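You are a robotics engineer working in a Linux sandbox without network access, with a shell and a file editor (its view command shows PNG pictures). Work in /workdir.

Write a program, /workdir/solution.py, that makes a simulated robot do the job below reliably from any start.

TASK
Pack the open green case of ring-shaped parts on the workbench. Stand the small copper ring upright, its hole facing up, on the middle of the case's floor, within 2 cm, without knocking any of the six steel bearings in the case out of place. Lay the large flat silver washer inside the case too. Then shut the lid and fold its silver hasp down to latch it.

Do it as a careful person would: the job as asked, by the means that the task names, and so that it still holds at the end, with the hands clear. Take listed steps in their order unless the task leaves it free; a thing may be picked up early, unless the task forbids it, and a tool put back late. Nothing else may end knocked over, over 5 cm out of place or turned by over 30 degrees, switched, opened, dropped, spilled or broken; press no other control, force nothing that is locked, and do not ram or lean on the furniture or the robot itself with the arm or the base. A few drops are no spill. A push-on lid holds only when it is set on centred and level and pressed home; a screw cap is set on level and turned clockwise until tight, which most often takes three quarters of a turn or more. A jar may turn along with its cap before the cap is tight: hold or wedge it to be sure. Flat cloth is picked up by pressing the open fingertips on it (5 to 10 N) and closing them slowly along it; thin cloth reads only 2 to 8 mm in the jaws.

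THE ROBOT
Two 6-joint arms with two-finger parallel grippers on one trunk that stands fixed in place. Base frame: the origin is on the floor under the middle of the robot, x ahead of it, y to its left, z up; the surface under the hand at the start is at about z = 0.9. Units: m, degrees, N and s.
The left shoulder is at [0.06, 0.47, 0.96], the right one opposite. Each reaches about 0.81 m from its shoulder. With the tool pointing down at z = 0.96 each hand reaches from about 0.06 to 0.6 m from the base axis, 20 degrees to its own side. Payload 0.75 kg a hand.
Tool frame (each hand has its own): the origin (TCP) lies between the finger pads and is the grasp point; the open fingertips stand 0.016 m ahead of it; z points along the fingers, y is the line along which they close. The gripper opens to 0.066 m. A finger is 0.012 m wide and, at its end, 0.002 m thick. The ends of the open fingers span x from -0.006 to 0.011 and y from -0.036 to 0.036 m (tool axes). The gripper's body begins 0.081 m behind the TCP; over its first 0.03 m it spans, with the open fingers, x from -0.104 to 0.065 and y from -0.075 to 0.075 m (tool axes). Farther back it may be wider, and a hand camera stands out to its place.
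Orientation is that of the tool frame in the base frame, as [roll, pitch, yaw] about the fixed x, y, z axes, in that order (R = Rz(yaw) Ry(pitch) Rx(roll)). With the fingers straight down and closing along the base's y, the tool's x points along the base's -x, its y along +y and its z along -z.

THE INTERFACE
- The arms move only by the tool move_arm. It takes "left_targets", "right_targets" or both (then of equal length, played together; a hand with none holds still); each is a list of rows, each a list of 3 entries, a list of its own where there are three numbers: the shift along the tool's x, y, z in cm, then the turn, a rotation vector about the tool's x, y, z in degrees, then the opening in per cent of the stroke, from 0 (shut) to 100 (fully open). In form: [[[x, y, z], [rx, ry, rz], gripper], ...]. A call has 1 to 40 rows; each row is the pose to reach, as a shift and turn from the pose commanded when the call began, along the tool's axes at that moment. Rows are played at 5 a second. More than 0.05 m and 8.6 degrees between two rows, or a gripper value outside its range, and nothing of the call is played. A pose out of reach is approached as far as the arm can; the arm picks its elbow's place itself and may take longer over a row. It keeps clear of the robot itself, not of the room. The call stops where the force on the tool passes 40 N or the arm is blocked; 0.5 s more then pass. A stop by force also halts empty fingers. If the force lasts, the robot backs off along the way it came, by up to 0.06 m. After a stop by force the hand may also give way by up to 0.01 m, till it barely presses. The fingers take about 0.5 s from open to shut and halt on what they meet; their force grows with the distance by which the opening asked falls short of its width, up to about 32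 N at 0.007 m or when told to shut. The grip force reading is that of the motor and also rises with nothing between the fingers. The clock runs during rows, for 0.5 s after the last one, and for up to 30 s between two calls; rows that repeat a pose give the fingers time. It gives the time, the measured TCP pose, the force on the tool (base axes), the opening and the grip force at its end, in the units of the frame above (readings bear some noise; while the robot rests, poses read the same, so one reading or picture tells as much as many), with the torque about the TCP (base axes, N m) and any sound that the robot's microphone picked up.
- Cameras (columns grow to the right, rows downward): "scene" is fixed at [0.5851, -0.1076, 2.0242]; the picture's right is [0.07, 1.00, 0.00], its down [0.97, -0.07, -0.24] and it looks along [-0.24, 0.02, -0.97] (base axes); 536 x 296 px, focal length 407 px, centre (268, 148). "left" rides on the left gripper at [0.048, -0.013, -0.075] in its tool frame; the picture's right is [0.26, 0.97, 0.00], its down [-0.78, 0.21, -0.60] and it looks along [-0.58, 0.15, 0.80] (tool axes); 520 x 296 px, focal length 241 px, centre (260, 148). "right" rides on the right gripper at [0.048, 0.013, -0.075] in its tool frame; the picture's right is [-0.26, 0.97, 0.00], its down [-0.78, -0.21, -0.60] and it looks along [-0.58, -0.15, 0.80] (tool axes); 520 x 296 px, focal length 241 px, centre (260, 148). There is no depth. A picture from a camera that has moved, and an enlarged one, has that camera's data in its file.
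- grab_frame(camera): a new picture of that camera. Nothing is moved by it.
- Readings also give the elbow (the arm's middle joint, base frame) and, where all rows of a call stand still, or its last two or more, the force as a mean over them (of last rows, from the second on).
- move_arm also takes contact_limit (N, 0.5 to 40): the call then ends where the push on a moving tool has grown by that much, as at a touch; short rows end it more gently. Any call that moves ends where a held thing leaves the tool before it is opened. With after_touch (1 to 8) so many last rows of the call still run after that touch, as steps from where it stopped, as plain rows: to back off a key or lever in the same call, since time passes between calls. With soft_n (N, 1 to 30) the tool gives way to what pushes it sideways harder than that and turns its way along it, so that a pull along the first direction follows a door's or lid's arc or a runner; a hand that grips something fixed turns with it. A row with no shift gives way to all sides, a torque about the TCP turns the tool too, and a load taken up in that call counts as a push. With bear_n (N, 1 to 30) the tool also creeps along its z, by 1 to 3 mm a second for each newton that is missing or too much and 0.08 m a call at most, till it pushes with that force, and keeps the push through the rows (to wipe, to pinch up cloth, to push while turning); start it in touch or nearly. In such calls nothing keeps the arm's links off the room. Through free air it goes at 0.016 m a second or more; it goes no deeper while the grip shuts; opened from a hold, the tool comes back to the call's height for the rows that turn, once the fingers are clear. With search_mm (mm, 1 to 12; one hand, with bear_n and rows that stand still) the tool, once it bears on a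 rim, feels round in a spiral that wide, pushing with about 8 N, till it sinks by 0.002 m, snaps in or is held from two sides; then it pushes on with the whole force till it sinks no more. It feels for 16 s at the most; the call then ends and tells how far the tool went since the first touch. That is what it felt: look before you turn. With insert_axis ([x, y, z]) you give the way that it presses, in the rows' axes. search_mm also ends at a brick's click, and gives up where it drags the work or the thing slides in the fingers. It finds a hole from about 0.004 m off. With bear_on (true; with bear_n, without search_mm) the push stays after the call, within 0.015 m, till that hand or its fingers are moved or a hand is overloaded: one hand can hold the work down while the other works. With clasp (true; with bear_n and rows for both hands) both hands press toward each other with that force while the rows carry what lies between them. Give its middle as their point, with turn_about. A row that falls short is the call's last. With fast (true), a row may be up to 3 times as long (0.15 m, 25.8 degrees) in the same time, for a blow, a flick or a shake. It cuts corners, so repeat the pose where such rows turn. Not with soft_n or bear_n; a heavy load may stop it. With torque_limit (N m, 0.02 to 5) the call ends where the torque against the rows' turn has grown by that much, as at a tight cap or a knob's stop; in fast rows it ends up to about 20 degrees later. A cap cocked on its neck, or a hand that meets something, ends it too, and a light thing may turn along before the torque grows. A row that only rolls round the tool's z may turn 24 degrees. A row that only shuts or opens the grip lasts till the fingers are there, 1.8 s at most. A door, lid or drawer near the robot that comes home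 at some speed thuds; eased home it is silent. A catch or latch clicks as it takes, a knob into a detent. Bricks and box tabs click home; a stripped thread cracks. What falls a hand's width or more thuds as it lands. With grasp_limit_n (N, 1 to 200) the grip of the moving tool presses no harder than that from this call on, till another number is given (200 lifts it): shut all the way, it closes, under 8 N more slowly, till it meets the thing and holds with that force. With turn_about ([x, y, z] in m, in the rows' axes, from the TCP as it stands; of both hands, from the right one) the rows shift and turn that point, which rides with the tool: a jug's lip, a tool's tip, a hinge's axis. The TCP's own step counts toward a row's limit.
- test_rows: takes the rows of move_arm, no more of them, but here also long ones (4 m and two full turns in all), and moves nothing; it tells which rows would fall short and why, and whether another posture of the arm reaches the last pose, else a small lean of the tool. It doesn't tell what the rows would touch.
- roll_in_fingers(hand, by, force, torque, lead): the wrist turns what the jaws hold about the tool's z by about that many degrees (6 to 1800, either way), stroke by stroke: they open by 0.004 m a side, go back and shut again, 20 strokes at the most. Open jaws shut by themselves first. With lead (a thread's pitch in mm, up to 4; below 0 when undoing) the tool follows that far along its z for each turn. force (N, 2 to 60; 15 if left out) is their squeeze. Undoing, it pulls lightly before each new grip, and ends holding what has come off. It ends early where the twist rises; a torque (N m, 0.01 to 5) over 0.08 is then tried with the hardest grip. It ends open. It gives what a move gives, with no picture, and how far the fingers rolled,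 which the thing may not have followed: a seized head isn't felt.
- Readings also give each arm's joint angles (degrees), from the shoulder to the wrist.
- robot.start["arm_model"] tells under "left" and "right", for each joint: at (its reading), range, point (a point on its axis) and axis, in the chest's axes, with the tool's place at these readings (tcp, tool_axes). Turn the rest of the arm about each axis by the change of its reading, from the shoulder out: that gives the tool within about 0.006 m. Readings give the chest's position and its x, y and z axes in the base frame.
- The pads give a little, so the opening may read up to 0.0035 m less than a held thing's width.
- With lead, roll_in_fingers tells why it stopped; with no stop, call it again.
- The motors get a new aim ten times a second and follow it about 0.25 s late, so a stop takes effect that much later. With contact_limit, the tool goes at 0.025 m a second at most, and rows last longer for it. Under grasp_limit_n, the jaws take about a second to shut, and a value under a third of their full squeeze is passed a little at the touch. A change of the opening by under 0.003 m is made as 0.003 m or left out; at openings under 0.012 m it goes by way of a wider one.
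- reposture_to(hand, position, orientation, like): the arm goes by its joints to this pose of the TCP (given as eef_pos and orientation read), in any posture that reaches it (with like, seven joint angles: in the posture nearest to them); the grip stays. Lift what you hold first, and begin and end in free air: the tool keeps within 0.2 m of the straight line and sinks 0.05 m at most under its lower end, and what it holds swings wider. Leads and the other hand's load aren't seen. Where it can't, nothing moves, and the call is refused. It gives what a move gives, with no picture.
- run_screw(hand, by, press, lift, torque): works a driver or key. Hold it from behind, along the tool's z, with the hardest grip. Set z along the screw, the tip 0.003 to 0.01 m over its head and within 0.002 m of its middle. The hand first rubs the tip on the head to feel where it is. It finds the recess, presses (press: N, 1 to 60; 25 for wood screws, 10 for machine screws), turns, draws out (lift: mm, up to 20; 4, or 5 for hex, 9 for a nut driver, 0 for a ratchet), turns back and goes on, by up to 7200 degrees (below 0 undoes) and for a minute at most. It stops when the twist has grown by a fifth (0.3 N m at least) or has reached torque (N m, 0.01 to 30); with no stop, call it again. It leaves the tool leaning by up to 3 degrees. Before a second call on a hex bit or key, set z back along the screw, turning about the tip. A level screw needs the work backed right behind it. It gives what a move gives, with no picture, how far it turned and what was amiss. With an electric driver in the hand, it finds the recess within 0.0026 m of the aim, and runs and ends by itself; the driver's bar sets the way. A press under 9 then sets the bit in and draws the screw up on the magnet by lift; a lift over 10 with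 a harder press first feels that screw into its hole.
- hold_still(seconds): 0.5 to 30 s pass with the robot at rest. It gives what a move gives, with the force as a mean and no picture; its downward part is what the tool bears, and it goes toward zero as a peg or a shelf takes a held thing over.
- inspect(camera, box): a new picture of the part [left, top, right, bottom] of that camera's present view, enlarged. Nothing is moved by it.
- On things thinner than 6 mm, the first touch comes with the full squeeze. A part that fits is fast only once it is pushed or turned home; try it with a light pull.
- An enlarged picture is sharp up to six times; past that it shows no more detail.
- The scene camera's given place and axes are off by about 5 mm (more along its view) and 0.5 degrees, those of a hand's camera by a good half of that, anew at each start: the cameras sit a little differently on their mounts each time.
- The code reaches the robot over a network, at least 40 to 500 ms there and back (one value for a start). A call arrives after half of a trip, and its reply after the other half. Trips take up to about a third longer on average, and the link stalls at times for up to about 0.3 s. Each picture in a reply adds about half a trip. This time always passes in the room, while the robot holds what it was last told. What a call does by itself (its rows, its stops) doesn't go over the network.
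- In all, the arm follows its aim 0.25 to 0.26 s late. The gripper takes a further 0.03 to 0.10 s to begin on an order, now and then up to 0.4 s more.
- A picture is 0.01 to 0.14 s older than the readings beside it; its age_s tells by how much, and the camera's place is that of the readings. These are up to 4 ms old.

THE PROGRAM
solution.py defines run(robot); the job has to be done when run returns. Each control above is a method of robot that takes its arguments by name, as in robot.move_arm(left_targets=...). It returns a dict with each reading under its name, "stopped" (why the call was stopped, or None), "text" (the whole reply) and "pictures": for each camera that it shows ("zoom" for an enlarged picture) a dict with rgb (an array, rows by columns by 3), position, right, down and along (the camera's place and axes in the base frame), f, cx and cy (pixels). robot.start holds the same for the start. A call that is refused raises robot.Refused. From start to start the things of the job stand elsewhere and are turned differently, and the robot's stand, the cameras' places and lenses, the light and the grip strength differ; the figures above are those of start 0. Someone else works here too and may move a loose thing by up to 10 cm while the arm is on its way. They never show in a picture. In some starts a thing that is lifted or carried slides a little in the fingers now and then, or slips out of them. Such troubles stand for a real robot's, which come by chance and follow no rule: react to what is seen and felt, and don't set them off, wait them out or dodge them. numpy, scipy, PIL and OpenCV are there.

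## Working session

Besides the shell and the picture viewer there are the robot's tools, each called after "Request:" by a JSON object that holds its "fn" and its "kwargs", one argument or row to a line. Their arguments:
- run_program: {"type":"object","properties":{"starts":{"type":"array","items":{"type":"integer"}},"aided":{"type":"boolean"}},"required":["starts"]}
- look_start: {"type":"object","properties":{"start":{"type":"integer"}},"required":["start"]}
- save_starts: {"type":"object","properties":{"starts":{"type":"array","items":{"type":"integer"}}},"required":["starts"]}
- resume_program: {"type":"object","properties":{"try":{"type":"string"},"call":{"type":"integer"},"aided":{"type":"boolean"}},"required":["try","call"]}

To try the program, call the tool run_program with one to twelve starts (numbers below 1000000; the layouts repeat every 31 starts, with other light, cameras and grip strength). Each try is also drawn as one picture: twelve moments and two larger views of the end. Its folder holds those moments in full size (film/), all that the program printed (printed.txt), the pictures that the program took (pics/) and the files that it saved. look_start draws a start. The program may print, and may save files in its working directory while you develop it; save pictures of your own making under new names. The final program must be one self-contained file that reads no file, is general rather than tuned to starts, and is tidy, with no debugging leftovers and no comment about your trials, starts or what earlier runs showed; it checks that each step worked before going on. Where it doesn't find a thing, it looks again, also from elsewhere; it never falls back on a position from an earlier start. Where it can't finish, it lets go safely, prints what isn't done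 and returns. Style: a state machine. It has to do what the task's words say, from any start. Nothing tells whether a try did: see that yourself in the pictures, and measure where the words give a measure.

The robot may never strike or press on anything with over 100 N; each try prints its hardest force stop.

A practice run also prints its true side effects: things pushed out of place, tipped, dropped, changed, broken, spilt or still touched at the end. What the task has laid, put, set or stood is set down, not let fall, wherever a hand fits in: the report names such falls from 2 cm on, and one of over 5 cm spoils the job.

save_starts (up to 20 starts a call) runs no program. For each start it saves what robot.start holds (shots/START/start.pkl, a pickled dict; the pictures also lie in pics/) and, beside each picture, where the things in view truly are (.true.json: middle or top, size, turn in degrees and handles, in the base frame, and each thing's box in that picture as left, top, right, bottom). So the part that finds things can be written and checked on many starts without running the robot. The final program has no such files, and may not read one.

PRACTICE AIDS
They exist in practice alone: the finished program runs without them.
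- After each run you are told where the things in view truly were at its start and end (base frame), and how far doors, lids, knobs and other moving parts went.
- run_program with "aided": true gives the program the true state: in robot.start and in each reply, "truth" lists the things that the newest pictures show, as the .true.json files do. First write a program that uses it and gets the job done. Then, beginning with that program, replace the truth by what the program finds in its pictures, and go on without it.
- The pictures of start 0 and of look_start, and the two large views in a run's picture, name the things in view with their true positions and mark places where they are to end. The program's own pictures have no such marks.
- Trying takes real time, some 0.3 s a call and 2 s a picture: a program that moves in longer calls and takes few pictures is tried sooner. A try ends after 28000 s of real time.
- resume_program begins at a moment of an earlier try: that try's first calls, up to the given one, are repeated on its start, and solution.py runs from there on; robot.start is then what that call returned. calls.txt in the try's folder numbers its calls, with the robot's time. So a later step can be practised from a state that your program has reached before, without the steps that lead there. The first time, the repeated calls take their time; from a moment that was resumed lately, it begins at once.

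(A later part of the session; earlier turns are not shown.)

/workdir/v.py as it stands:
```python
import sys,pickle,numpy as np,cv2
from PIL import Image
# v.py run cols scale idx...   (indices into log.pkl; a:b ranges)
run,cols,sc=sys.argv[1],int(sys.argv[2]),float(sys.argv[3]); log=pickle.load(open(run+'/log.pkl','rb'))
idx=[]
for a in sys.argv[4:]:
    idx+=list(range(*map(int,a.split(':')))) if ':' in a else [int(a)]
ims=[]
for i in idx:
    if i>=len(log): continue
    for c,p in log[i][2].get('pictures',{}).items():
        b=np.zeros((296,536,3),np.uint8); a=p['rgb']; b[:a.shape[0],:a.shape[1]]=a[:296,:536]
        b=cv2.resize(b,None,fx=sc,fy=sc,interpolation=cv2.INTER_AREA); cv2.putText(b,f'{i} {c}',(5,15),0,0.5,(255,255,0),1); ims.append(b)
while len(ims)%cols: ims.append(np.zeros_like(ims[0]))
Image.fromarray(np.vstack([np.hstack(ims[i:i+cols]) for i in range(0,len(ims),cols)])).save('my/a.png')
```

Request:
{"fn": "run_program", "kwargs": {
  "starts": [123456,345678,161803,310000,310001,310002,310003,310005,310006,310011,310012,310016],
  "aided": true
}}

```text
start 123456: the program ran to its end; ended at 268 s after 162 calls; force stops 0; side effects: none; picture: runs/042_start123456/film.png
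truly, at the start (base frame, m): copper ferrule middle [0.314, -0.258, 0.908], turned 85.0 degrees; bearing case top [0.45, 0.05, 0.905], turned -90.0 degrees; ball bearing middle [0.485, 0.05, 0.908], turned -95.0 degrees; fender washer middle [0.349, 0.347, 0.901], turned 177.0 degrees; bearing case lid middle [0.57, 0.049, 1.027], turned to 110.0 degrees (shut 0.0, open 110.0); brass knob middle [0.4, -0.28, 0.913], turned 0.0 degrees; moisture meter switch middle [0.577, 0.421, 0.93], slid to -0.0 (shut 0.0, open 0.012); moisture meter middle [0.569, 0.468, 0.913], turned 100.0 degrees; started nail middle [0.62, -0.35, 0.975], slid to 0.0 (shut 0.0, open 0.025); cordless driver chuck middle [0.63, 0.276, 1.094], turned to -0.0 degrees (shut 0.0, open 360.0); walnut serving board middle [0.63, -0.56, 0.91], turned 90.0 degrees; bar clamp middle [0.6, 0.759, 0.912], turned 0.0 degrees; shelf beam middle [0.62, -0.27, 0.93], turned 90.0 degrees
truly, at the end (base frame, m): bearing case lid middle [0.45, 0.054, 0.954], turned to -0.0 degrees (shut 0.0, open 110.0); bearing case hasp middle [0.362, 0.055, 0.94], turned to -0.0 degrees (shut 0.0, open 80.0); brass knob middle [0.4, -0.28, 0.913], turned 0.0 degrees; moisture meter middle [0.569, 0.468, 0.913], turned 100.0 degrees; moisture meter switch middle [0.577, 0.421, 0.93], slid to -0.0 (shut 0.0, open 0.012)
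truly, parts that move: bearing case lid turns from 0 (shut) to 110 (open) degrees: 110 at the start, -0 to 110 on the way, -0 at the end; moisture meter switch slides from 0 (shut) to 12 (open) mm: -0 at the start, -0 to -0 on the way, -0 at the end; started nail slides from 0 (shut) to 25 (open) mm: 0 at the start, 0 to 0 on the way, 0 at the end; cordless driver chuck turns from 0 (shut) to 360 (open) degrees: -0 at the start, -0 to -0 on the way, -0 at the end; bearing case hasp turns from 0 (shut) to 80 (open) degrees: 80 at the start, -0 to 80 on the way, -0 at the end; old nail slides from 0 (shut) to 25 (open) mm: 16 at the start, 16 to 16 on the way, 16 at the end; cordless driver trigger slides from 0 (shut) to 8 (open) mm: -0 at the start, -0 to -0 on the way, -0 at the end; cordless driver direction switch slides from 0 (shut) to 8 (open) mm: 0 at the start, 0 to 0 on the way, 0 at the end
3 of the bearings are no longer seen in their places.
Done: the ring and the washer are in the case, the lid is shut and the hasp is latched.

start 345678: the program ran to its end; ended at 173 s after 109 calls; force stops 0; side effects: none; picture: runs/042_start345678/film.png
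truly, at the start (base frame, m): copper ferrule middle [0.418, -0.232, 0.908], turned 139.0 degrees; bearing case top [0.45, 0.05, 0.905], turned -90.0 degrees; ball bearing middle [0.41, 0.05, 0.908], turned -87.0 degrees; ball bearing middle [0.485, 0.05, 0.908], turned -95.0 degrees; fender washer middle [0.38, 0.401, 0.901], turned -170.0 degrees; bearing case lid middle [0.57, 0.049, 1.027], turned to 110.0 degrees (shut 0.0, open 110.0); bearing case hasp middle [0.606, 0.05, 1.125], turned to 80.0 degrees (shut 0.0, open 80.0); brass knob middle [0.4, -0.28, 0.913], turned 0.0 degrees; moisture meter switch middle [0.577, 0.421, 0.93], slid to -0.0 (shut 0.0, open 0.012); moisture meter middle [0.569, 0.468, 0.913], turned 100.0 degrees; started nail middle [0.62, -0.35, 0.975], slid to 0.0 (shut 0.0, open 0.025); cordless driver chuck middle [0.63, 0.276, 1.094], turned to -0.0 degrees (shut 0.0, open 360.0); walnut serving board middle [0.63, -0.56, 0.91], turned 90.0 degrees; south top bench drawer middle [0.479, -0.435, 0.77], slid to -0.0 (shut 0.0, open 0.38); bar clamp middle [0.6, 0.759, 0.912], turned 0.0 degrees; north top bench drawer middle [0.479, 0.545, 0.77], slid to 0.0 (shut 0.0, open 0.38)
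truly, at the end (base frame, m): bearing case lid middle [0.451, 0.052, 0.954], turned to -0.0 degrees (shut 0.0, open 110.0); bearing case hasp middle [0.363, 0.052, 0.94], turned to -0.0 degrees (shut 0.0, open 80.0); brass knob middle [0.4, -0.28, 0.913], turned 0.0 degrees; moisture meter switch middle [0.577, 0.421, 0.93], slid to -0.0 (shut 0.0, open 0.012); moisture meter middle [0.569, 0.468, 0.913], turned 100.0 degrees
truly, parts that move: bearing case lid turns from 0 (shut) to 110 (open) degrees: 110 at the start, -0 to 110 on the way, -0 at the end; bearing case hasp turns from 0 (shut) to 80 (open) degrees: 80 at the start, -0 to 80 on the way, -0 at the end; moisture meter switch slides from 0 (shut) to 12 (open) mm: -0 at the start, -0 to -0 on the way, -0 at the end; started nail slides from 0 (shut) to 25 (open) mm: 0 at the start, 0 to 0 on the way, 0 at the end; cordless driver chuck turns from 0 (shut) to 360 (open) degrees: -0 at the start, -0 to -0 on the way, -0 at the end; south top bench drawer slides from 0 (shut) to 380 (open) mm: -0 at the start, -0 to -0 on the way, -0 at the end; north top bench drawer slides from 0 (shut) to 380 (open) mm: 0 at the start, 0 to 0 on the way, 0 at the end; centre top bench drawer slides from 0 (shut) to 380 (open) mm: 0 at the start, 0 to 0 on the way, 0 at the end
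Done: the ring and the washer are in the case, the lid is shut and the hasp is latched.

start 161803: the program ran to its end; ended at 174 s after 118 calls; force stops 0; side effects: none; picture: runs/042_start161803/film.png
truly, at the start (base frame, m): bearing case top [0.45, 0.05, 0.905], turned -90.0 degrees; ball bearing middle [0.41, 0.05, 0.908], turned -87.0 degrees; ball bearing middle [0.485, 0.05, 0.908], turned -95.0 degrees; fender washer middle [0.349, 0.347, 0.901], turned 177.0 degrees; bearing case lid middle [0.57, 0.049, 1.027], turned to 110.0 degrees (shut 0.0, open 110.0); bearing case hasp middle [0.606, 0.05, 1.125], turned to 80.0 degrees (shut 0.0, open 80.0); brass knob middle [0.4, -0.28, 0.913], turned 0.0 degrees; moisture meter switch middle [0.577, 0.421, 0.93], slid to -0.0 (shut 0.0, open 0.012); moisture meter middle [0.569, 0.468, 0.913], turned 100.0 degrees; started nail middle [0.62, -0.35, 0.975], slid to 0.0 (shut 0.0, open 0.025); cordless driver chuck middle [0.63, 0.276, 1.094], turned to -0.0 degrees (shut 0.0, open 360.0); walnut serving board middle [0.63, -0.56, 0.91], turned 90.0 degrees; bar clamp middle [0.6, 0.759, 0.912], turned 0.0 degrees; shelf beam middle [0.62, -0.27, 0.93], turned 90.0 degrees; cordless driver trigger middle [0.684, 0.266, 1.051], slid to -0.0 (shut 0.0, open 0.008); cordless driver direction switch middle [0.691, 0.269, 1.07], slid to 0.0 (shut 0.0, open 0.008)
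truly, at the end (base frame, m): copper ferrule middle [0.448, 0.033, 0.913], turned 98.0 degrees; bearing case top [0.446, 0.046, 0.905], turned -90.0 degrees; ball bearing middle [0.406, 0.046, 0.908], turned -87.0 degrees; ball bearing middle [0.481, 0.046, 0.908], turned -95.0 degrees; fender washer middle [0.445, 0.084, 0.906], turned 111.0 degrees; bearing case lid middle [0.566, 0.045, 1.027], turned to 110.0 degrees (shut 0.0, open 110.0); bearing case hasp middle [0.602, 0.046, 1.125], turned to 80.0 degrees (shut 0.0, open 80.0); brass knob middle [0.4, -0.28, 0.913], turned 0.0 degrees
truly, parts that move: bearing case lid turns from 0 (shut) to 110 (open) degrees: 110 at the start, 110 to 110 on the way, 110 at the end; bearing case hasp turns from 0 (shut) to 80 (open) degrees: 80 at the start, 80 to 80 on the way, 80 at the end; moisture meter switch slides from 0 (shut) to 12 (open) mm: -0 at the start, -0 to -0 on the way, -0 at the end; started nail slides from 0 (shut) to 25 (open) mm: 0 at the start, 0 to 0 on the way, 0 at the end; cordless driver chuck turns from 0 (shut) to 360 (open) degrees: -0 at the start, -0 to -0 on the way, -0 at the end; cordless driver trigger slides from 0 (shut) to 8 (open) mm: -0 at the start, -0 to -0 on the way, -0 at the end; cordless driver direction switch slides from 0 (shut) to 8 (open) mm: 0 at the start, 0 to 0 on the way, 0 at the end; centre top bench drawer slides from 0 (shut) to 380 (open) mm: 0 at the start, 0 to 0 on the way, 0 at the end
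3 of the bearings are no longer seen in their places.
Not done (it did not work in several tries): latch the hasp

start 310000: the program ran to its end; ended at 180 s after 107 calls; force stops 0; side effects: none; picture: runs/042_start310000/film.png
truly, at the start (base frame, m): copper ferrule middle [0.487, -0.223, 0.908], turned -145.0 degrees; bearing case top [0.45, 0.05, 0.905], turned -90.0 degrees; ball bearing middle [0.41, 0.05, 0.908], turned -87.0 degrees; ball bearing middle [0.485, 0.05, 0.908], turned -95.0 degrees; fender washer middle [0.54, 0.244, 0.901], turned -72.0 degrees; bearing case lid middle [0.57, 0.049, 1.027], turned to 110.0 degrees (shut 0.0, open 110.0); bearing case hasp middle [0.606, 0.05, 1.125], turned to 80.0 degrees (shut 0.0, open 80.0); brass knob middle [0.4, -0.28, 0.913], turned 0.0 degrees; moisture meter switch middle [0.577, 0.421, 0.93], slid to -0.0 (shut 0.0, open 0.012); moisture meter middle [0.569, 0.468, 0.913], turned 100.0 degrees; cordless driver chuck middle [0.63, 0.276, 1.094], turned to -0.0 degrees (shut 0.0, open 360.0); started nail middle [0.62, -0.35, 0.975], slid to 0.0 (shut 0.0, open 0.025); walnut serving board middle [0.63, -0.56, 0.91], turned 90.0 degrees; bar clamp middle [0.6, 0.759, 0.912], turned 0.0 degrees; north top bench drawer middle [0.479, 0.545, 0.77], slid to 0.0 (shut 0.0, open 0.38); ball bearing middle [0.41, 0.13, 0.908], turned -93.0 degrees
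truly, at the end (base frame, m): bearing case lid middle [0.449, 0.051, 0.954], turned to -0.0 degrees (shut 0.0, open 110.0); bearing case hasp middle [0.361, 0.052, 0.94], turned to -0.0 degrees (shut 0.0, open 80.0); brass knob middle [0.4, -0.28, 0.913], turned 0.0 degrees; moisture meter switch middle [0.577, 0.421, 0.93], slid to -0.0 (shut 0.0, open 0.012); moisture meter middle [0.569, 0.468, 0.913], turned 100.0 degrees
truly, parts that move: bearing case lid turns from 0 (shut) to 110 (open) degrees: 110 at the start, -0 to 110 on the way, -0 at the end; bearing case hasp turns from 0 (shut) to 80 (open) degrees: 80 at the start, -0 to 80 on the way, -0 at the end; moisture meter switch slides from 0 (shut) to 12 (open) mm: -0 at the start, -0 to -0 on the way, -0 at the end; cordless driver chuck turns from 0 (shut) to 360 (open) degrees: -0 at the start, -0 to -0 on the way, -0 at the end; started nail slides from 0 (shut) to 25 (open) mm: 0 at the start, 0 to 0 on the way, 0 at the end; north top bench drawer slides from 0 (shut) to 380 (open) mm: 0 at the start, 0 to 0 on the way, 0 at the end; old nail slides from 0 (shut) to 25 (open) mm: 16 at the start, 16 to 16 on the way, 16 at the end
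Done: the ring and the washer are in the case, the lid is shut and the hasp is latched.

start 310001: the program ran to its end; ended at 251 s after 131 calls; force stops 0; side effects: none; picture: runs/042_start310001/film.png
truly, at the start (base frame, m): bearing case top [0.45, -0.05, 0.905], turned -90.0 degrees; ball bearing middle [0.41, -0.05, 0.908], turned -87.0 degrees; ball bearing middle [0.485, -0.05, 0.908], turned -95.0 degrees; fender washer middle [0.538, 0.236, 0.901], turned -120.0 degrees; bearing case lid middle [0.57, -0.051, 1.027], turned to 110.0 degrees (shut 0.0, open 110.0); bearing case hasp middle [0.606, -0.05, 1.125], turned to 80.0 degrees (shut 0.0, open 80.0); brass knob middle [0.4, -0.38, 0.913], turned 0.0 degrees; started nail middle [0.62, -0.45, 0.975], slid to 0.0 (shut 0.0, open 0.025); bar clamp middle [0.6, 0.659, 0.912], turned 0.0 degrees; moisture meter middle [0.569, 0.368, 0.913], turned 100.0 degrees; moisture meter switch middle [0.577, 0.321, 0.93], slid to -0.0 (shut 0.0, open 0.012); bar clamp jaw middle [0.555, 0.656, 0.912], slid to -0.0 (shut 0.0, open 0.16); shelf beam middle [0.62, -0.37, 0.93], turned 90.0 degrees; bar clamp pad middle [0.547, 0.69, 0.912], slid to 0.0 (shut 0.0, open 0.024); south top bench drawer middle [0.479, -0.535, 0.77], slid to -0.0 (shut 0.0, open 0.38); ball bearing middle [0.41, -0.13, 0.908], turned -95.0 degrees
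truly, at the end (base frame, m): bearing case lid middle [0.45, -0.051, 0.954], turned to -0.0 degrees (shut 0.0, open 110.0); bearing case hasp middle [0.361, -0.05, 0.94], turned to -0.0 degrees (shut 0.0, open 80.0); brass knob middle [0.4, -0.38, 0.913], turned 0.0 degrees; bar clamp middle [0.6, 0.659, 0.912], turned 0.0 degrees; moisture meter middle [0.569, 0.368, 0.913], turned 100.0 degrees
truly, parts that move: bearing case lid turns from 0 (shut) to 110 (open) degrees: 110 at the start, -0 to 110 on the way, -0 at the end; bearing case hasp turns from 0 (shut) to 80 (open) degrees: 80 at the start, -0 to 80 on the way, -0 at the end; started nail slides from 0 (shut) to 25 (open) mm: 0 at the start, 0 to 0 on the way, 0 at the end; moisture meter switch slides from 0 (shut) to 12 (open) mm: -0 at the start, -0 to -0 on the way, -0 at the end; bar clamp jaw slides from 0 (shut) to 160 (open) mm: -0 at the start, -0 to -0 on the way, -0 at the end; bar clamp pad slides from 0 (shut) to 24 (open) mm: 0 at the start, 0 to 0 on the way, 0 at the end; south top bench drawer slides from 0 (shut) to 380 (open) mm: -0 at the start, -0 to -0 on the way, -0 at the end; cordless driver chuck turns from 0 (shut) to 360 (open) degrees: -0 at the start, -0 to -0 on the way, -0 at the end
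The washer slipped out of the fingers.
Done: the ring and the washer are in the case, the lid is shut and the hasp is latched.

start 310002: the program ran to its end; ended at 183 s after 108 calls; force stops 0; side effects: none; picture: runs/042_start310002/film.png
truly, at the start (base frame, m): copper ferrule middle [0.413, -0.134, 0.908], turned 14.0 degrees; bearing case top [0.45, 0.05, 0.905], turned -90.0 degrees; ball bearing middle [0.41, 0.05, 0.908], turned -87.0 degrees; ball bearing middle [0.485, 0.05, 0.908], turned -95.0 degrees; fender washer middle [0.515, 0.219, 0.901], turned 140.0 degrees; bearing case lid middle [0.57, 0.049, 1.027], turned to 110.0 degrees (shut 0.0, open 110.0); bearing case hasp middle [0.606, 0.05, 1.125], turned to 80.0 degrees (shut 0.0, open 80.0); brass knob middle [0.4, -0.28, 0.913], turned 0.0 degrees; moisture meter switch middle [0.577, 0.421, 0.93], slid to -0.0 (shut 0.0, open 0.012); moisture meter middle [0.569, 0.468, 0.913], turned 100.0 degrees; started nail middle [0.62, -0.35, 0.975], slid to 0.0 (shut 0.0, open 0.025); cordless driver chuck middle [0.63, 0.276, 1.094], turned to -0.0 degrees (shut 0.0, open 360.0); walnut serving board middle [0.63, -0.56, 0.91], turned 90.0 degrees; ball bearing middle [0.41, 0.13, 0.908], turned -93.0 degrees; bar clamp middle [0.6, 0.759, 0.912], turned 0.0 degrees; north top bench drawer middle [0.479, 0.545, 0.77], slid to 0.0 (shut 0.0, open 0.38)
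truly, at the end (base frame, m): bearing case lid middle [0.451, 0.052, 0.954], turned to -0.0 degrees (shut 0.0, open 110.0); bearing case hasp middle [0.363, 0.052, 0.94], turned to -0.0 degrees (shut 0.0, open 80.0); brass knob middle [0.4, -0.28, 0.913], turned 0.0 degrees
truly, parts that move: bearing case lid turns from 0 (shut) to 110 (open) degrees: 110 at the start, -0 to 110 on the way, -0 at the end; bearing case hasp turns from 0 (shut) to 80 (open) degrees: 80 at the start, -0 to 80 on the way, -0 at the end; moisture meter switch slides from 0 (shut) to 12 (open) mm: -0 at the start, -0 to -0 on the way, -0 at the end; started nail slides from 0 (shut) to 25 (open) mm: 0 at the start, 0 to 0 on the way, 0 at the end; cordless driver chuck turns from 0 (shut) to 360 (open) degrees: -0 at the start, -0 to -0 on the way, -0 at the end; north top bench drawer slides from 0 (shut) to 380 (open) mm: 0 at the start, 0 to 0 on the way, 0 at the end; centre top bench drawer slides from 0 (shut) to 380 (open) mm: 0 at the start, 0 to 0 on the way, 0 at the end
Done: the ring and the washer are in the case, the lid is shut and the hasp is latched.

start 310003: the program ran to its end; ended at 227 s after 141 calls; force stops 0; side effects: none; picture: runs/042_start310003/film.png
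truly, at the start (base frame, m): bearing case top [0.45, 0.1, 0.905], turned -90.0 degrees; ball bearing middle [0.41, 0.1, 0.908], turned -87.0 degrees; ball bearing middle [0.485, 0.1, 0.908], turned -95.0 degrees; fender washer middle [0.373, 0.439, 0.901], turned 110.0 degrees; bearing case lid middle [0.57, 0.099, 1.027], turned to 110.0 degrees (shut 0.0, open 110.0); bearing case hasp middle [0.606, 0.1, 1.125], turned to 80.0 degrees (shut 0.0, open 80.0); brass knob middle [0.4, -0.23, 0.913], turned 0.0 degrees; moisture meter switch middle [0.577, 0.471, 0.93], slid to -0.0 (shut 0.0, open 0.012); cordless driver chuck middle [0.63, 0.326, 1.094], turned to -0.0 degrees (shut 0.0, open 360.0); moisture meter middle [0.569, 0.518, 0.913], turned 100.0 degrees; ball bearing middle [0.41, 0.18, 0.908], turned -93.0 degrees; walnut serving board middle [0.63, -0.51, 0.91], turned 90.0 degrees; ball bearing middle [0.485, 0.18, 0.908], turned -95.0 degrees; cordless driver trigger middle [0.684, 0.316, 1.051], slid to -0.0 (shut 0.0, open 0.008); cordless driver direction switch middle [0.691, 0.319, 1.07], slid to 0.0 (shut 0.0, open 0.008)
truly, at the end (base frame, m): bearing case lid middle [0.455, 0.101, 0.954], turned to -0.0 degrees (shut 0.0, open 110.0); bearing case hasp middle [0.367, 0.103, 0.94], turned to -0.0 degrees (shut 0.0, open 80.0); brass knob middle [0.4, -0.23, 0.913], turned 0.0 degrees; moisture meter switch middle [0.577, 0.471, 0.93], slid to -0.0 (shut 0.0, open 0.012); moisture meter middle [0.569, 0.518, 0.913], turned 100.0 degrees
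truly, parts that move: bearing case lid turns from 0 (shut) to 110 (open) degrees: 110 at the start, -0 to 110 on the way, -0 at the end; bearing case hasp turns from 0 (shut) to 80 (open) degrees: 80 at the start, -0 to 80 on the way, -0 at the end; moisture meter switch slides from 0 (shut) to 12 (open) mm: -0 at the start, -0 to -0 on the way, -0 at the end; cordless driver chuck turns from 0 (shut) to 360 (open) degrees: -0 at the start, -0 to -0 on the way, -0 at the end; cordless driver trigger slides from 0 (shut) to 8 (open) mm: -0 at the start, -0 to -0 on the way, -0 at the end; cordless driver direction switch slides from 0 (shut) to 8 (open) mm: 0 at the start, 0 to 0 on the way, 0 at the end; started nail slides from 0 (shut) to 25 (open) mm: 0 at the start, 0 to 0 on the way, 0 at the end; centre top bench drawer slides from 0 (shut) to 380 (open) mm: 0 at the start, 0 to 0 on the way, 0 at the end
Done: the ring and the washer are in the case, the lid is shut and the hasp is latched.

start 310005: the program ran to its end; ended at 229 s after 151 calls; force stops 0; side effects: none; picture: runs/042_start310005/film.png
truly, at the start (base frame, m): copper ferrule middle [0.545, -0.212, 0.908], turned -100.0 degrees; bearing case top [0.45, 0.05, 0.905], turned -90.0 degrees; ball bearing middle [0.41, 0.05, 0.908], turned -87.0 degrees; ball bearing middle [0.485, 0.05, 0.908], turned -95.0 degrees; fender washer middle [0.31, 0.265, 0.901], turned -68.0 degrees; bearing case lid middle [0.57, 0.049, 1.027], turned to 110.0 degrees (shut 0.0, open 110.0); bearing case hasp middle [0.606, 0.05, 1.125], turned to 80.0 degrees (shut 0.0, open 80.0); brass knob middle [0.4, -0.28, 0.913], turned 0.0 degrees; moisture meter switch middle [0.577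, 0.421, 0.93], slid to -0.0 (shut 0.0, open 0.012); moisture meter middle [0.569, 0.468, 0.913], turned 100.0 degrees; cordless driver chuck middle [0.63, 0.276, 1.094], turned to -0.0 degrees (shut 0.0, open 360.0); walnut serving board middle [0.63, -0.56, 0.91], turned 90.0 degrees; bar clamp middle [0.6, 0.759, 0.912], turned 0.0 degrees; north top bench drawer middle [0.479, 0.545, 0.77], slid to 0.0 (shut 0.0, open 0.38); ball bearing middle [0.41, 0.13, 0.908], turned -93.0 degrees; shelf beam middle [0.62, -0.27, 0.93], turned 90.0 degrees
truly, at the end (base frame, m): bearing case lid middle [0.456, 0.053, 0.954], turned to -0.0 degrees (shut 0.0, open 110.0); bearing case hasp middle [0.368, 0.055, 0.94], turned to -0.0 degrees (shut 0.0, open 80.0); brass knob middle [0.4, -0.28, 0.913], turned 0.0 degrees; moisture meter switch middle [0.577, 0.421, 0.93], slid to -0.0 (shut 0.0, open 0.012); moisture meter middle [0.569, 0.468, 0.913], turned 100.0 degrees
truly, parts that move: bearing case lid turns from 0 (shut) to 110 (open) degrees: 110 at the start, -0 to 110 on the way, -0 at the end; bearing case hasp turns from 0 (shut) to 80 (open) degrees: 80 at the start, -0 to 80 on the way, -0 at the end; moisture meter switch slides from 0 (shut) to 12 (open) mm: -0 at the start, -0 to -0 on the way, -0 at the end; cordless driver chuck turns from 0 (shut) to 360 (open) degrees: -0 at the start, -0 to -0 on the way, -0 at the end; north top bench drawer slides from 0 (shut) to 380 (open) mm: 0 at the start, 0 to 0 on the way, 0 at the end; centre top bench drawer slides from 0 (shut) to 380 (open) mm: 0 at the start, 0 to 0 on the way, 0 at the end; started nail slides from 0 (shut) to 25 (open) mm: 0 at the start, 0 to 0 on the way, 0 at the end; centre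 middle bench drawer slides from 0 (shut) to 380 (open) mm: 0 at the start, 0 to 0 on the way, 0 at the end
The washer slipped out of the fingers.
Done: the ring and the washer are in the case, the lid is shut and the hasp is latched.

start 310006: the program ran to its end; ended at 195 s after 106 calls; force stops 0; side effects: none; picture: runs/042_start310006/film.png
truly, at the start (base frame, m): copper ferrule middle [0.347, -0.271, 0.908], turned 159.0 degrees; bearing case top [0.45, -0.05, 0.905], turned -90.0 degrees; ball bearing middle [0.41, -0.05, 0.908], turned -87.0 degrees; ball bearing middle [0.485, -0.05, 0.908], turned -95.0 degrees; fender washer middle [0.487, 0.198, 0.901], turned 56.0 degrees; bearing case lid middle [0.57, -0.051, 1.027], turned to 110.0 degrees (shut 0.0, open 110.0); bearing case hasp middle [0.606, -0.05, 1.125], turned to 80.0 degrees (shut 0.0, open 80.0); brass knob middle [0.4, -0.38, 0.913], turned 0.0 degrees; started nail middle [0.62, -0.45, 0.975], slid to 0.0 (shut 0.0, open 0.025); bar clamp middle [0.6, 0.659, 0.912], turned 0.0 degrees; moisture meter middle [0.569, 0.368, 0.913], turned 100.0 degrees; bar clamp jaw middle [0.555, 0.656, 0.912], slid to -0.0 (shut 0.0, open 0.16); shelf beam middle [0.62, -0.37, 0.93], turned 90.0 degrees; bar clamp pad middle [0.547, 0.69, 0.912], slid to 0.0 (shut 0.0, open 0.024); ball bearing middle [0.41, -0.13, 0.908], turned -95.0 degrees; cordless driver chuck middle [0.63, 0.176, 1.094], turned to -0.0 degrees (shut 0.0, open 360.0)
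truly, at the end (base frame, m): bearing case lid middle [0.451, -0.049, 0.954], turned to -0.0 degrees (shut 0.0, open 110.0); bearing case hasp middle [0.363, -0.049, 0.94], turned to -0.0 degrees (shut 0.0, open 80.0); brass knob middle [0.4, -0.38, 0.913], turned 0.0 degrees; moisture meter middle [0.569, 0.368, 0.913], turned 100.0 degrees
truly, parts that move: bearing case lid turns from 0 (shut) to 110 (open) degrees: 110 at the start, -0 to 110 on the way, -0 at the end; bearing case hasp turns from 0 (shut) to 80 (open) degrees: 80 at the start, -0 to 80 on the way, -0 at the end; started nail slides from 0 (shut) to 25 (open) mm: 0 at the start, 0 to 0 on the way, 0 at the end; bar clamp jaw slides from 0 (shut) to 160 (open) mm: -0 at the start, -0 to -0 on the way, -0 at the end; bar clamp pad slides from 0 (shut) to 24 (open) mm: 0 at the start, 0 to 0 on the way, 0 at the end; cordless driver chuck turns from 0 (shut) to 360 (open) degrees: -0 at the start, -0 to -0 on the way, -0 at the end; moisture meter switch slides from 0 (shut) to 12 (open) mm: -0 at the start, -0 to -0 on the way, -0 at the end; centre top bench drawer slides from 0 (shut) to 380 (open) mm: 0 at the start, 0 to 0 on the way, 0 at the end
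Done: the ring and the washer are in the case, the lid is shut and the hasp is latched.

start 310011: the program ran to its end; ended at 204 s after 116 calls; force stops 0; side effects: none; picture: runs/042_start310011/film.png
truly, at the start (base frame, m): copper ferrule middle [0.525, -0.255, 0.908], turned -145.0 degrees; bearing case top [0.45, -0.05, 0.905], turned -90.0 degrees; ball bearing middle [0.41, -0.05, 0.908], turned -87.0 degrees; ball bearing middle [0.485, -0.05, 0.908], turned -95.0 degrees; fender washer middle [0.422, 0.319, 0.901], turned 62.0 degrees; bearing case lid middle [0.57, -0.051, 1.027], turned to 110.0 degrees (shut 0.0, open 110.0); bearing case hasp middle [0.606, -0.05, 1.125], turned to 80.0 degrees (shut 0.0, open 80.0); brass knob middle [0.4, -0.38, 0.913], turned 0.0 degrees; started nail middle [0.62, -0.45, 0.975], slid to 0.0 (shut 0.0, open 0.025); bar clamp middle [0.6, 0.659, 0.912], turned 0.0 degrees; moisture meter middle [0.569, 0.368, 0.913], turned 100.0 degrees; moisture meter switch middle [0.577, 0.321, 0.93], slid to -0.0 (shut 0.0, open 0.012); bar clamp jaw middle [0.555, 0.656, 0.912], slid to -0.0 (shut 0.0, open 0.16); shelf beam middle [0.62, -0.37, 0.93], turned 90.0 degrees; bar clamp pad middle [0.547, 0.69, 0.912], slid to 0.0 (shut 0.0, open 0.024); north top bench drawer middle [0.479, 0.445, 0.77], slid to 0.0 (shut 0.0, open 0.38)
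truly, at the end (base frame, m): bearing case lid middle [0.45, -0.048, 0.954], turned to -0.0 degrees (shut 0.0, open 110.0); bearing case hasp middle [0.361, -0.048, 0.94], turned to -0.0 degrees (shut 0.0, open 80.0); brass knob middle [0.4, -0.38, 0.913], turned 0.0 degrees; bar clamp middle [0.6, 0.659, 0.912], turned 0.0 degrees
truly, parts that move: bearing case lid turns from 0 (shut) to 110 (open) degrees: 110 at the start, -0 to 110 on the way, -0 at the end; bearing case hasp turns from 0 (shut) to 80 (open) degrees: 80 at the start, -0 to 80 on the way, -0 at the end; started nail slides from 0 (shut) to 25 (open) mm: 0 at the start, 0 to 0 on the way, 0 at the end; moisture meter switch slides from 0 (shut) to 12 (open) mm: -0 at the start, -0 to -0 on the way, -0 at the end; bar clamp jaw slides from 0 (shut) to 160 (open) mm: -0 at the start, -0 to -0 on the way, -0 at the end; bar clamp pad slides from 0 (shut) to 24 (open) mm: 0 at the start, 0 to 0 on the way, 0 at the end; north top bench drawer slides from 0 (shut) to 380 (open) mm: 0 at the start, 0 to 0 on the way, 0 at the end; south top bench drawer slides from 0 (shut) to 380 (open) mm: -0 at the start, -0 to -0 on the way, -0 at the end
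Done: the ring and the washer are in the case, the lid is shut and the hasp is latched.

start 310012: the program ran to its end; ended at 201 s after 125 calls; force stops 0; side effects: none; picture: runs/042_start310012/film.png
truly, at the start (base frame, m): copper ferrule middle [0.343, -0.137, 0.908], turned 129.0 degrees; bearing case top [0.45, 0.05, 0.905], turned -90.0 degrees; ball bearing middle [0.41, 0.05, 0.908], turned -87.0 degrees; ball bearing middle [0.485, 0.05, 0.908], turned -95.0 degrees; fender washer middle [0.562, 0.309, 0.901], turned 20.0 degrees; bearing case lid middle [0.57, 0.049, 1.027], turned to 110.0 degrees (shut 0.0, open 110.0); bearing case hasp middle [0.606, 0.05, 1.125], turned to 80.0 degrees (shut 0.0, open 80.0); brass knob middle [0.4, -0.28, 0.913], turned 0.0 degrees; moisture meter switch middle [0.577, 0.421, 0.93], slid to -0.0 (shut 0.0, open 0.012); moisture meter middle [0.569, 0.468, 0.913], turned 100.0 degrees; started nail middle [0.62, -0.35, 0.975], slid to 0.0 (shut 0.0, open 0.025); cordless driver chuck middle [0.63, 0.276, 1.094], turned to -0.0 degrees (shut 0.0, open 360.0); walnut serving board middle [0.63, -0.56, 0.91], turned 90.0 degrees; bar clamp middle [0.6, 0.759, 0.912], turned 0.0 degrees; ball bearing middle [0.41, 0.13, 0.908], turned -93.0 degrees; shelf beam middle [0.62, -0.27, 0.93], turned 90.0 degrees
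truly, at the end (base frame, m): bearing case lid middle [0.449, 0.052, 0.954], turned to -0.0 degrees (shut 0.0, open 110.0); bearing case hasp middle [0.361, 0.052, 0.94], turned to 0.0 degrees (shut 0.0, open 80.0); brass knob middle [0.4, -0.28, 0.913], turned 0.0 degrees; moisture meter switch middle [0.577, 0.421, 0.93], slid to -0.0 (shut 0.0, open 0.012); moisture meter middle [0.569, 0.468, 0.913], turned 100.0 degrees
truly, parts that move: bearing case lid turns from 0 (shut) to 110 (open) degrees: 110 at the start, -0 to 110 on the way, -0 at the end; bearing case hasp turns from 0 (shut) to 80 (open) degrees: 80 at the start, -0 to 80 on the way, 0 at the end; moisture meter switch slides from 0 (shut) to 12 (open) mm: -0 at the start, -0 to -0 on the way, -0 at the end; started nail slides from 0 (shut) to 25 (open) mm: 0 at the start, 0 to 0 on the way, 0 at the end; cordless driver chuck turns from 0 (shut) to 360 (open) degrees: -0 at the start, -0 to -0 on the way, -0 at the end; centre top bench drawer slides from 0 (shut) to 380 (open) mm: 0 at the start, 0 to 0 on the way, 0 at the end; centre middle bench drawer slides from 0 (shut) to 380 (open) mm: 0 at the start, 0 to 0 on the way, 0 at the end; cordless driver direction switch slides from 0 (shut) to 8 (open) mm: 0 at the start, 0 to 0 on the way, 0 at the end
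The washer slipped out of the fingers.
Done: the ring and the washer are in the case, the lid is shut and the hasp is latched.

start 310016: the program ran to its end; ended at 210 s after 130 calls; force stops 0; side effects: none; picture: runs/042_start310016/film.png
truly, at the start (base frame, m): copper ferrule middle [0.45, -0.225, 0.908], turned 18.0 degrees; bearing case top [0.45, 0.1, 0.905], turned -90.0 degrees; ball bearing middle [0.41, 0.1, 0.908], turned -87.0 degrees; ball bearing middle [0.485, 0.1, 0.908], turned -95.0 degrees; fender washer middle [0.519, 0.272, 0.901], turned -103.0 degrees; bearing case lid middle [0.57, 0.099, 1.027], turned to 110.0 degrees (shut 0.0, open 110.0); bearing case hasp middle [0.606, 0.1, 1.125], turned to 80.0 degrees (shut 0.0, open 80.0); brass knob middle [0.4, -0.23, 0.913], turned 0.0 degrees; moisture meter switch middle [0.577, 0.471, 0.93], slid to -0.0 (shut 0.0, open 0.012); cordless driver chuck middle [0.63, 0.326, 1.094], turned to -0.0 degrees (shut 0.0, open 360.0); moisture meter middle [0.569, 0.518, 0.913], turned 100.0 degrees; ball bearing middle [0.41, 0.18, 0.908], turned -93.0 degrees; walnut serving board middle [0.63, -0.51, 0.91], turned 90.0 degrees; ball bearing middle [0.485, 0.18, 0.908], turned -95.0 degrees; cordless driver trigger middle [0.684, 0.316, 1.051], slid to -0.0 (shut 0.0, open 0.008); cordless driver direction switch middle [0.691, 0.319, 1.07], slid to 0.0 (shut 0.0, open 0.008)
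truly, at the end (base frame, m): bearing case lid middle [0.449, 0.098, 0.954], turned to -0.0 degrees (shut 0.0, open 110.0); bearing case hasp middle [0.36, 0.1, 0.94], turned to -0.0 degrees (shut 0.0, open 80.0); brass knob middle [0.4, -0.23, 0.913], turned 0.0 degrees; cordless driver chuck middle [0.63, 0.326, 1.094], turned to -0.0 degrees (shut 0.0, open 360.0)
truly, parts that move: bearing case lid turns from 0 (shut) to 110 (open) degrees: 110 at the start, -0 to 110 on the way, -0 at the end; bearing case hasp turns from 0 (shut) to 80 (open) degrees: 80 at the start, -0 to 80 on the way, -0 at the end; moisture meter switch slides from 0 (shut) to 12 (open) mm: -0 at the start, -0 to -0 on the way, -0 at the end; cordless driver chuck turns from 0 (shut) to 360 (open) degrees: -0 at the start, -0 to -0 on the way, -0 at the end; cordless driver trigger slides from 0 (shut) to 8 (open) mm: -0 at the start, -0 to -0 on the way, -0 at the end; cordless driver direction switch slides from 0 (shut) to 8 (open) mm: 0 at the start, 0 to 0 on the way, 0 at the end; south top bench drawer slides from 0 (shut) to 380 (open) mm: -0 at the start, -0 to -0 on the way, -0 at the end; centre top bench drawer slides from 0 (shut) to 380 (open) mm: 0 at the start, 0 to 0 on the way, 0 at the end
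Done: the ring and the washer are in the case, the lid is shut and the hasp is latched.
```

```bash
cd /workdir && python sm.py 042 | cut -c1-200; grep -v " move \| look " runs/042_start161803/trace.txt | cut -c1-200 | tail -75;  grep "find_case\|find_bear\|bearings_in" runs/042_start123456/trace.txt | cut -c1-200
```

```text
042_start123456 t268 plans 4 slip 0 miss 2 stops 0 nolook 9 moved 0 lid 1 strokes 2 R 3,4 z913 t0 W 0,-37 z906 t0 bear 1 case [1. 5. 0.] hasp -0.0 | 3 of the bearings are no longer seen in their place
ok
042_start161803 t173 plans 3 slip 0 miss 1 stops 0 nolook 1 moved 0 lid 0 strokes 0 R 2,-12 z913 t0 W -1,38 z906 t0 bear 1 case [-4. -4.  0.] hasp 80.0 | 3 of the bearings are no longer seen in their 
Not done (it did not work in several tries): latch the hasp
042_start310000 t180 plans 2 slip 0 miss 0 stops 0 nolook 0 moved 0 lid 1 strokes 2 R 3,1 z913 t0 W 0,48 z906 t0 bear 1 case [0. 2. 0.] hasp -0.0 | ok
042_start310001 t251 plans 3 slip 1 miss 0 stops 0 nolook 1 moved 0 lid 1 strokes 2 R 7,-1 z913 t0 W 5,39 z906 t0 bear 2 case [0. 0. 0.] hasp -0.0 | The washer slipped out of the fingers.
ok
042_start310002 t183 plans 2 slip 0 miss 0 stops 0 nolook 1 moved 0 lid 1 strokes 2 R 1,3 z913 t0 W -1,51 z906 t0 bear 1 case [2. 2. 0.] hasp -0.0 | ok
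042_start310003 t227 plans 4 slip 0 miss 1 stops 0 nolook 0 moved 0 lid 1 strokes 2 R 3,1 z913 t0 W -2,48 z906 t0 bear 1 case [ 6.  1. -1.] hasp -0.0 | ok
042_start310005 t229 plans 4 slip 1 miss 0 stops 0 nolook 3 moved 0 lid 1 strokes 2 R 2,2 z913 t0 W -6,43 z906 t0 bear 1 case [ 7.  3. -1.] hasp -0.0 | The washer slipped out of the fingers.
ok
042_start310006 t195 plans 2 slip 0 miss 0 stops 0 nolook 0 moved 0 lid 1 strokes 2 R 0,1 z913 t0 W -2,49 z906 t0 bear 1 case [2. 1. 0.] hasp -0.0 | ok
042_start310011 t204 plans 2 slip 0 miss 0 stops 0 nolook 0 moved 0 lid 1 strokes 3 R 4,0 z913 t0 W -2,43 z906 t0 bear 2 case [1. 3. 1.] hasp -0.0 | ok
042_start310012 t201 plans 3 slip 1 miss 0 stops 0 nolook 0 moved 0 lid 1 strokes 2 R -1,3 z913 t0 W -3,48 z906 t0 bear 1 case [0. 3. 0.] hasp 0.0 | The washer slipped out of the fingers.
ok
042_start310016 t210 plans 3 slip 0 miss 0 stops 0 nolook 0 moved 0 lid 1 strokes 2 R 1,-1 z913 t0 W -3,41 z906 t0 bear 1 case [ 0. -1. -1.] hasp -0.0 | ok
042_start345678 t172 plans 2 slip 0 miss 0 stops 0 nolook 0 moved 0 lid 1 strokes 2 R 4,3 z913 t0 W 0,49 z906 t0 bear 1 case [2. 2. 0.] hasp -0.0 | ok
54 t81 take False
56 t85 place_washer place_washer
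57 t85 find_case Case([453.9  63.5] 1.3 108.1)
58 t85 sightings washer []
59 t85 sightings washer []
60 t85 sightings washer []
61 t85 sightings washer [Part([384.9 310.5 900. ] None 18.42)]
62 t85 sightings washer [Part([384.9 311.5 900. ] None 23.35)]
62 t85 plan Plan(0.8 left [330  18] [270  18] [450.5 211.5 448.9 105.4 905. ] lifts [18 18 21 21 54 57 57 57 57])
66 t92 sightings washer [Part([384.9 311.5 900. ] None 4.55)]
68 t94 sightings washer [Part([384.9 311.5 900. ] None 4.16)]
   = truth 70 fender washer ([387, 299, 901], '', 1)
70 t98 set_grip open 32.2
70 t98 take True
   = truth 71 fender washer ([389, 298, 966], '', 1)
   = truth 72 fender washer ([450, 196, 965], '', 0)
73 t102 case_has_moved False
   = truth 75 fender washer ([450, 92, 920], '', 1)
75 t106 carry True
   = truth 76 fender washer ([450, 91, 917], '', 1)
   = truth 77 fender washer ([448, 90, 917], '', 1)
   = truth 78 fender washer ([448, 88, 907], '', 1)
   = truth 79 copper ferrule ([451, 37, 913], '', 0)
   = truth 79 fender washer ([447, 88, 906], '', 0)
   = truth 79 bearing case ([449, 50, 924], '', 0)
79 t110 set_grip open 44.9
79 t110 set_down True
81 t116 place_washer place_washer
82 t116 find_case Case([452.5  63.5] 1.5 108.3)
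83 t116 sightings washer [Part([447.9 103.4 905. ] None 19.37)]
84 t116 find_case Case([452.3  63.4] 1.5 108.4)
85 t116 sightings ring [Part([452.7  55.7 905. ] None 1.57)]
86 t116 find_bearings [[-3, -23], [-41, 7], [32, 5], [-42, -70], [31, -72]]
86 t116 bearings_in_place 1
86 t116 place_washer shut_lid
87 t116 find_case Case([452.6  63.4] 1.5 108.2)
88 t116 find_bearings [[-3, -23], [32, 5], [-41, 7], [-43, -70], [30, -72]]
88 t116 bearings_in_place 1
88 t116 shut_lid latch
89 t116 find_case Case([458.1  63.7] 1.1 0.0)
91 t123 case_has_moved False
93 t128 bear_down [454.   -6.2 928. ] [3.8, 3.9, 5.5]
93 t128 hold_lid False
   = truth 94 copper ferrule ([450, 36, 913], '', 0)
   = truth 94 fender washer ([447, 87, 906], '', 0)
   = truth 94 bearing case ([448, 49, 924], '', 0)
96 t136 latch shut_lid
97 t136 find_case Case([451.8  62.5] 1.4 108.3)
98 t136 find_bearings [[-2, -23], [32, 5], [-41, 6], [-42, -70], [31, -74]]
98 t136 bearings_in_place 1
98 t136 shut_lid latch
99 t136 find_case Case([457.6  62.7] 1.1 0.0)
101 t142 case_has_moved False
103 t146 bear_down [452.7  -8.3 923.3] [4.3, 4.6, 7.8]
103 t146 hold_lid False
   = truth 104 copper ferrule ([449, 35, 913], '', 0)
   = truth 104 fender washer ([446, 86, 906], '', 0)
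   = truth 104 bearing case ([447, 47, 924], '', 0)
106 t155 latch shut_lid
107 t155 find_case Case([451.2  60.9] 1.3 108.0)
108 t155 find_bearings [[-3, -24], [32, 5], [-42, 7], [-43, -71], [30, -75]]
108 t155 bearings_in_place 1
108 t155 shut_lid latch
109 t155 find_case Case([456.6  61. ] 1.2 0.0)
111 t160 case_has_moved False
113 t165 bear_down [451.5  -9.4 923.5] [4.0, 5.0, 6.0]
113 t165 hold_lid False
   = truth 114 copper ferrule ([448, 33, 913], '', 0)
   = truth 114 fender washer ([445, 84, 906], '', 0)
   = truth 114 bearing case ([446, 46, 924], '', 0)
116 t173 latch shut_lid
117 t173 find_case Case([449.7  59.6] 1.2 108.3)
118 t173 find_bearings [[-3, -23], [32, 6], [-41, 7], [-42, -71], [31, -75]]
118 t173 bearings_in_place 0
118 t173 shut_lid latch
7 t3 find_case Case([462.7  47.6] -1.5 106.9)
8 t3 find_case Case([461.4  44.7] -0.9 107.5)
23 t31 find_bearings [[32, -3], [-44, 73], [-43, -8], [31, 76]]
25 t36 find_bearings [[-46, 73], [29, -82], [28, -3], [26, 75]]
27 t38 find_bearings [[-40, -86], [29, -84], [-41, -8], [27, -8]]
29 t43 find_case Case([461.3  44.8] -1.0 107.6)
48 t75 find_case Case([461.3  44.8] -1.0 107.6)
50 t75 find_case Case([461.3  44.9] -1.0 107.6)
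58 t87 find_case Case([461.1  44.7] -1.0 107.7)
83 t124 find_case Case([461.1  45. ] -1.0 107.7)
107 t158 find_case Case([458.6  45. ] -1.4 107.8)
109 t158 find_case Case([458.7  45. ] -1.4 107.8)
111 t158 find_bearings [[-1, 23], [33, -3], [1, -11]]
111 t158 bearings_in_place 1
112 t158 find_case Case([458.8  44.9] -1.3 107.8)
113 t158 find_bearings [[-1, 23], [33, -3], [0, -11]]
113 t158 bearings_in_place 1
114 t158 find_case Case([462.   44.8] -1.8 0.0)
123 t179 find_case Case([459.7  46.7] -1.4 107.8)
124 t179 find_bearings [[-2, 22], [33, -3], [2, -11], [-43, 73]]
124 t179 bearings_in_place 2
136 t209 find_case Case([457.4  47.1] -0.2 -2.4)
137 t209 find_case Case([460.   45.8] -0.9 0.0)
```

```bash
cd /workdir && python - <<'E'
import glob,re
v=[]
for f in sorted(glob.glob('runs/0[234]*/trace.txt')):
    L=open(f).read().split('\n')
    for i,l in enumerate(L):
        if 'shut_lid shut_lid' in l:
            for m in L[i+1:i+4]:
                if 'find_case Case' in m: v.append((float(m.split()[-1][:-1]),f.split('/')[1])); break
v.sort(); print(len(v),[a for a,b in v]); print(v[-6:])
v=[]
for f in sorted(glob.glob('runs/0[234]*/trace.txt')):
    T=open(f).read().split('shut_lid')[0]
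    a=[float(x) for x in re.findall(r'find_case Case\(.*\] \S+ (\S+)\)',T)]
    if a: v.append((min(a),max(a),f.split('/')[1]))
v.sort(); print(v[:5],max(x[1] for x in v))
E
python v.py runs/042_start161803 3 0.9 7 9 23 86 87 19; cp my/a.png my/b.png; python v.py runs/042_start123456 3 0.9 23 111 124
```

```text
100 [-11.9, -11.0, -5.4, -4.6, -4.6, -4.6, -4.5, -4.5, -4.5, -4.5, -4.5, -4.5, -4.5, -4.5, -4.0, -3.5, -3.4, -3.3, -3.1, -2.9, -2.7, -2.6, -2.4, -2.4, -2.1, -2.0, -1.8, -1.4, -0.6, -0.6, -0.5, -0.4, -0.2, 0.1, 0.1, 0.1, 0.8, 2.7, 3.2, 3.7, 5.4, 46.3, 46.6, 62.0, 64.2, 64.2, 64.6, 64.8, 65.3, 65.5, 65.7, 65.8, 66.3, 66.5, 66.7, 67.1, 68.0, 68.5, 73.0, 76.3, 80.8, 81.2, 81.3, 81.3, 82.1, 86.0, 86.8, 87.5, 88.7, 88.7, 88.8, 89.1, 89.1, 89.1, 89.2, 89.6, 90.4, 91.0, 91.7, 91.9, 92.0, 92.5, 92.7, 93.2, 93.3, 93.3, 93.4, 94.0, 96.3, 96.6, 97.3, 99.1, 100.2, 100.2, 100.2, 100.2, 101.7, 102.7, 103.3, 106.6]
[(100.2, '029_start11'), (100.2, '030_start11'), (101.7, '031_start158'), (102.7, '042_start310003'), (103.3, '023_start106'), (106.6, '031_start159')]
[(103.7, 106.0, '022_start45'), (104.7, 105.5, '023_start45'), (106.2, 107.0, '032_start171'), (106.6, 107.1, '040_start79'), (106.9, 107.8, '042_start123456')] 111.1
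```

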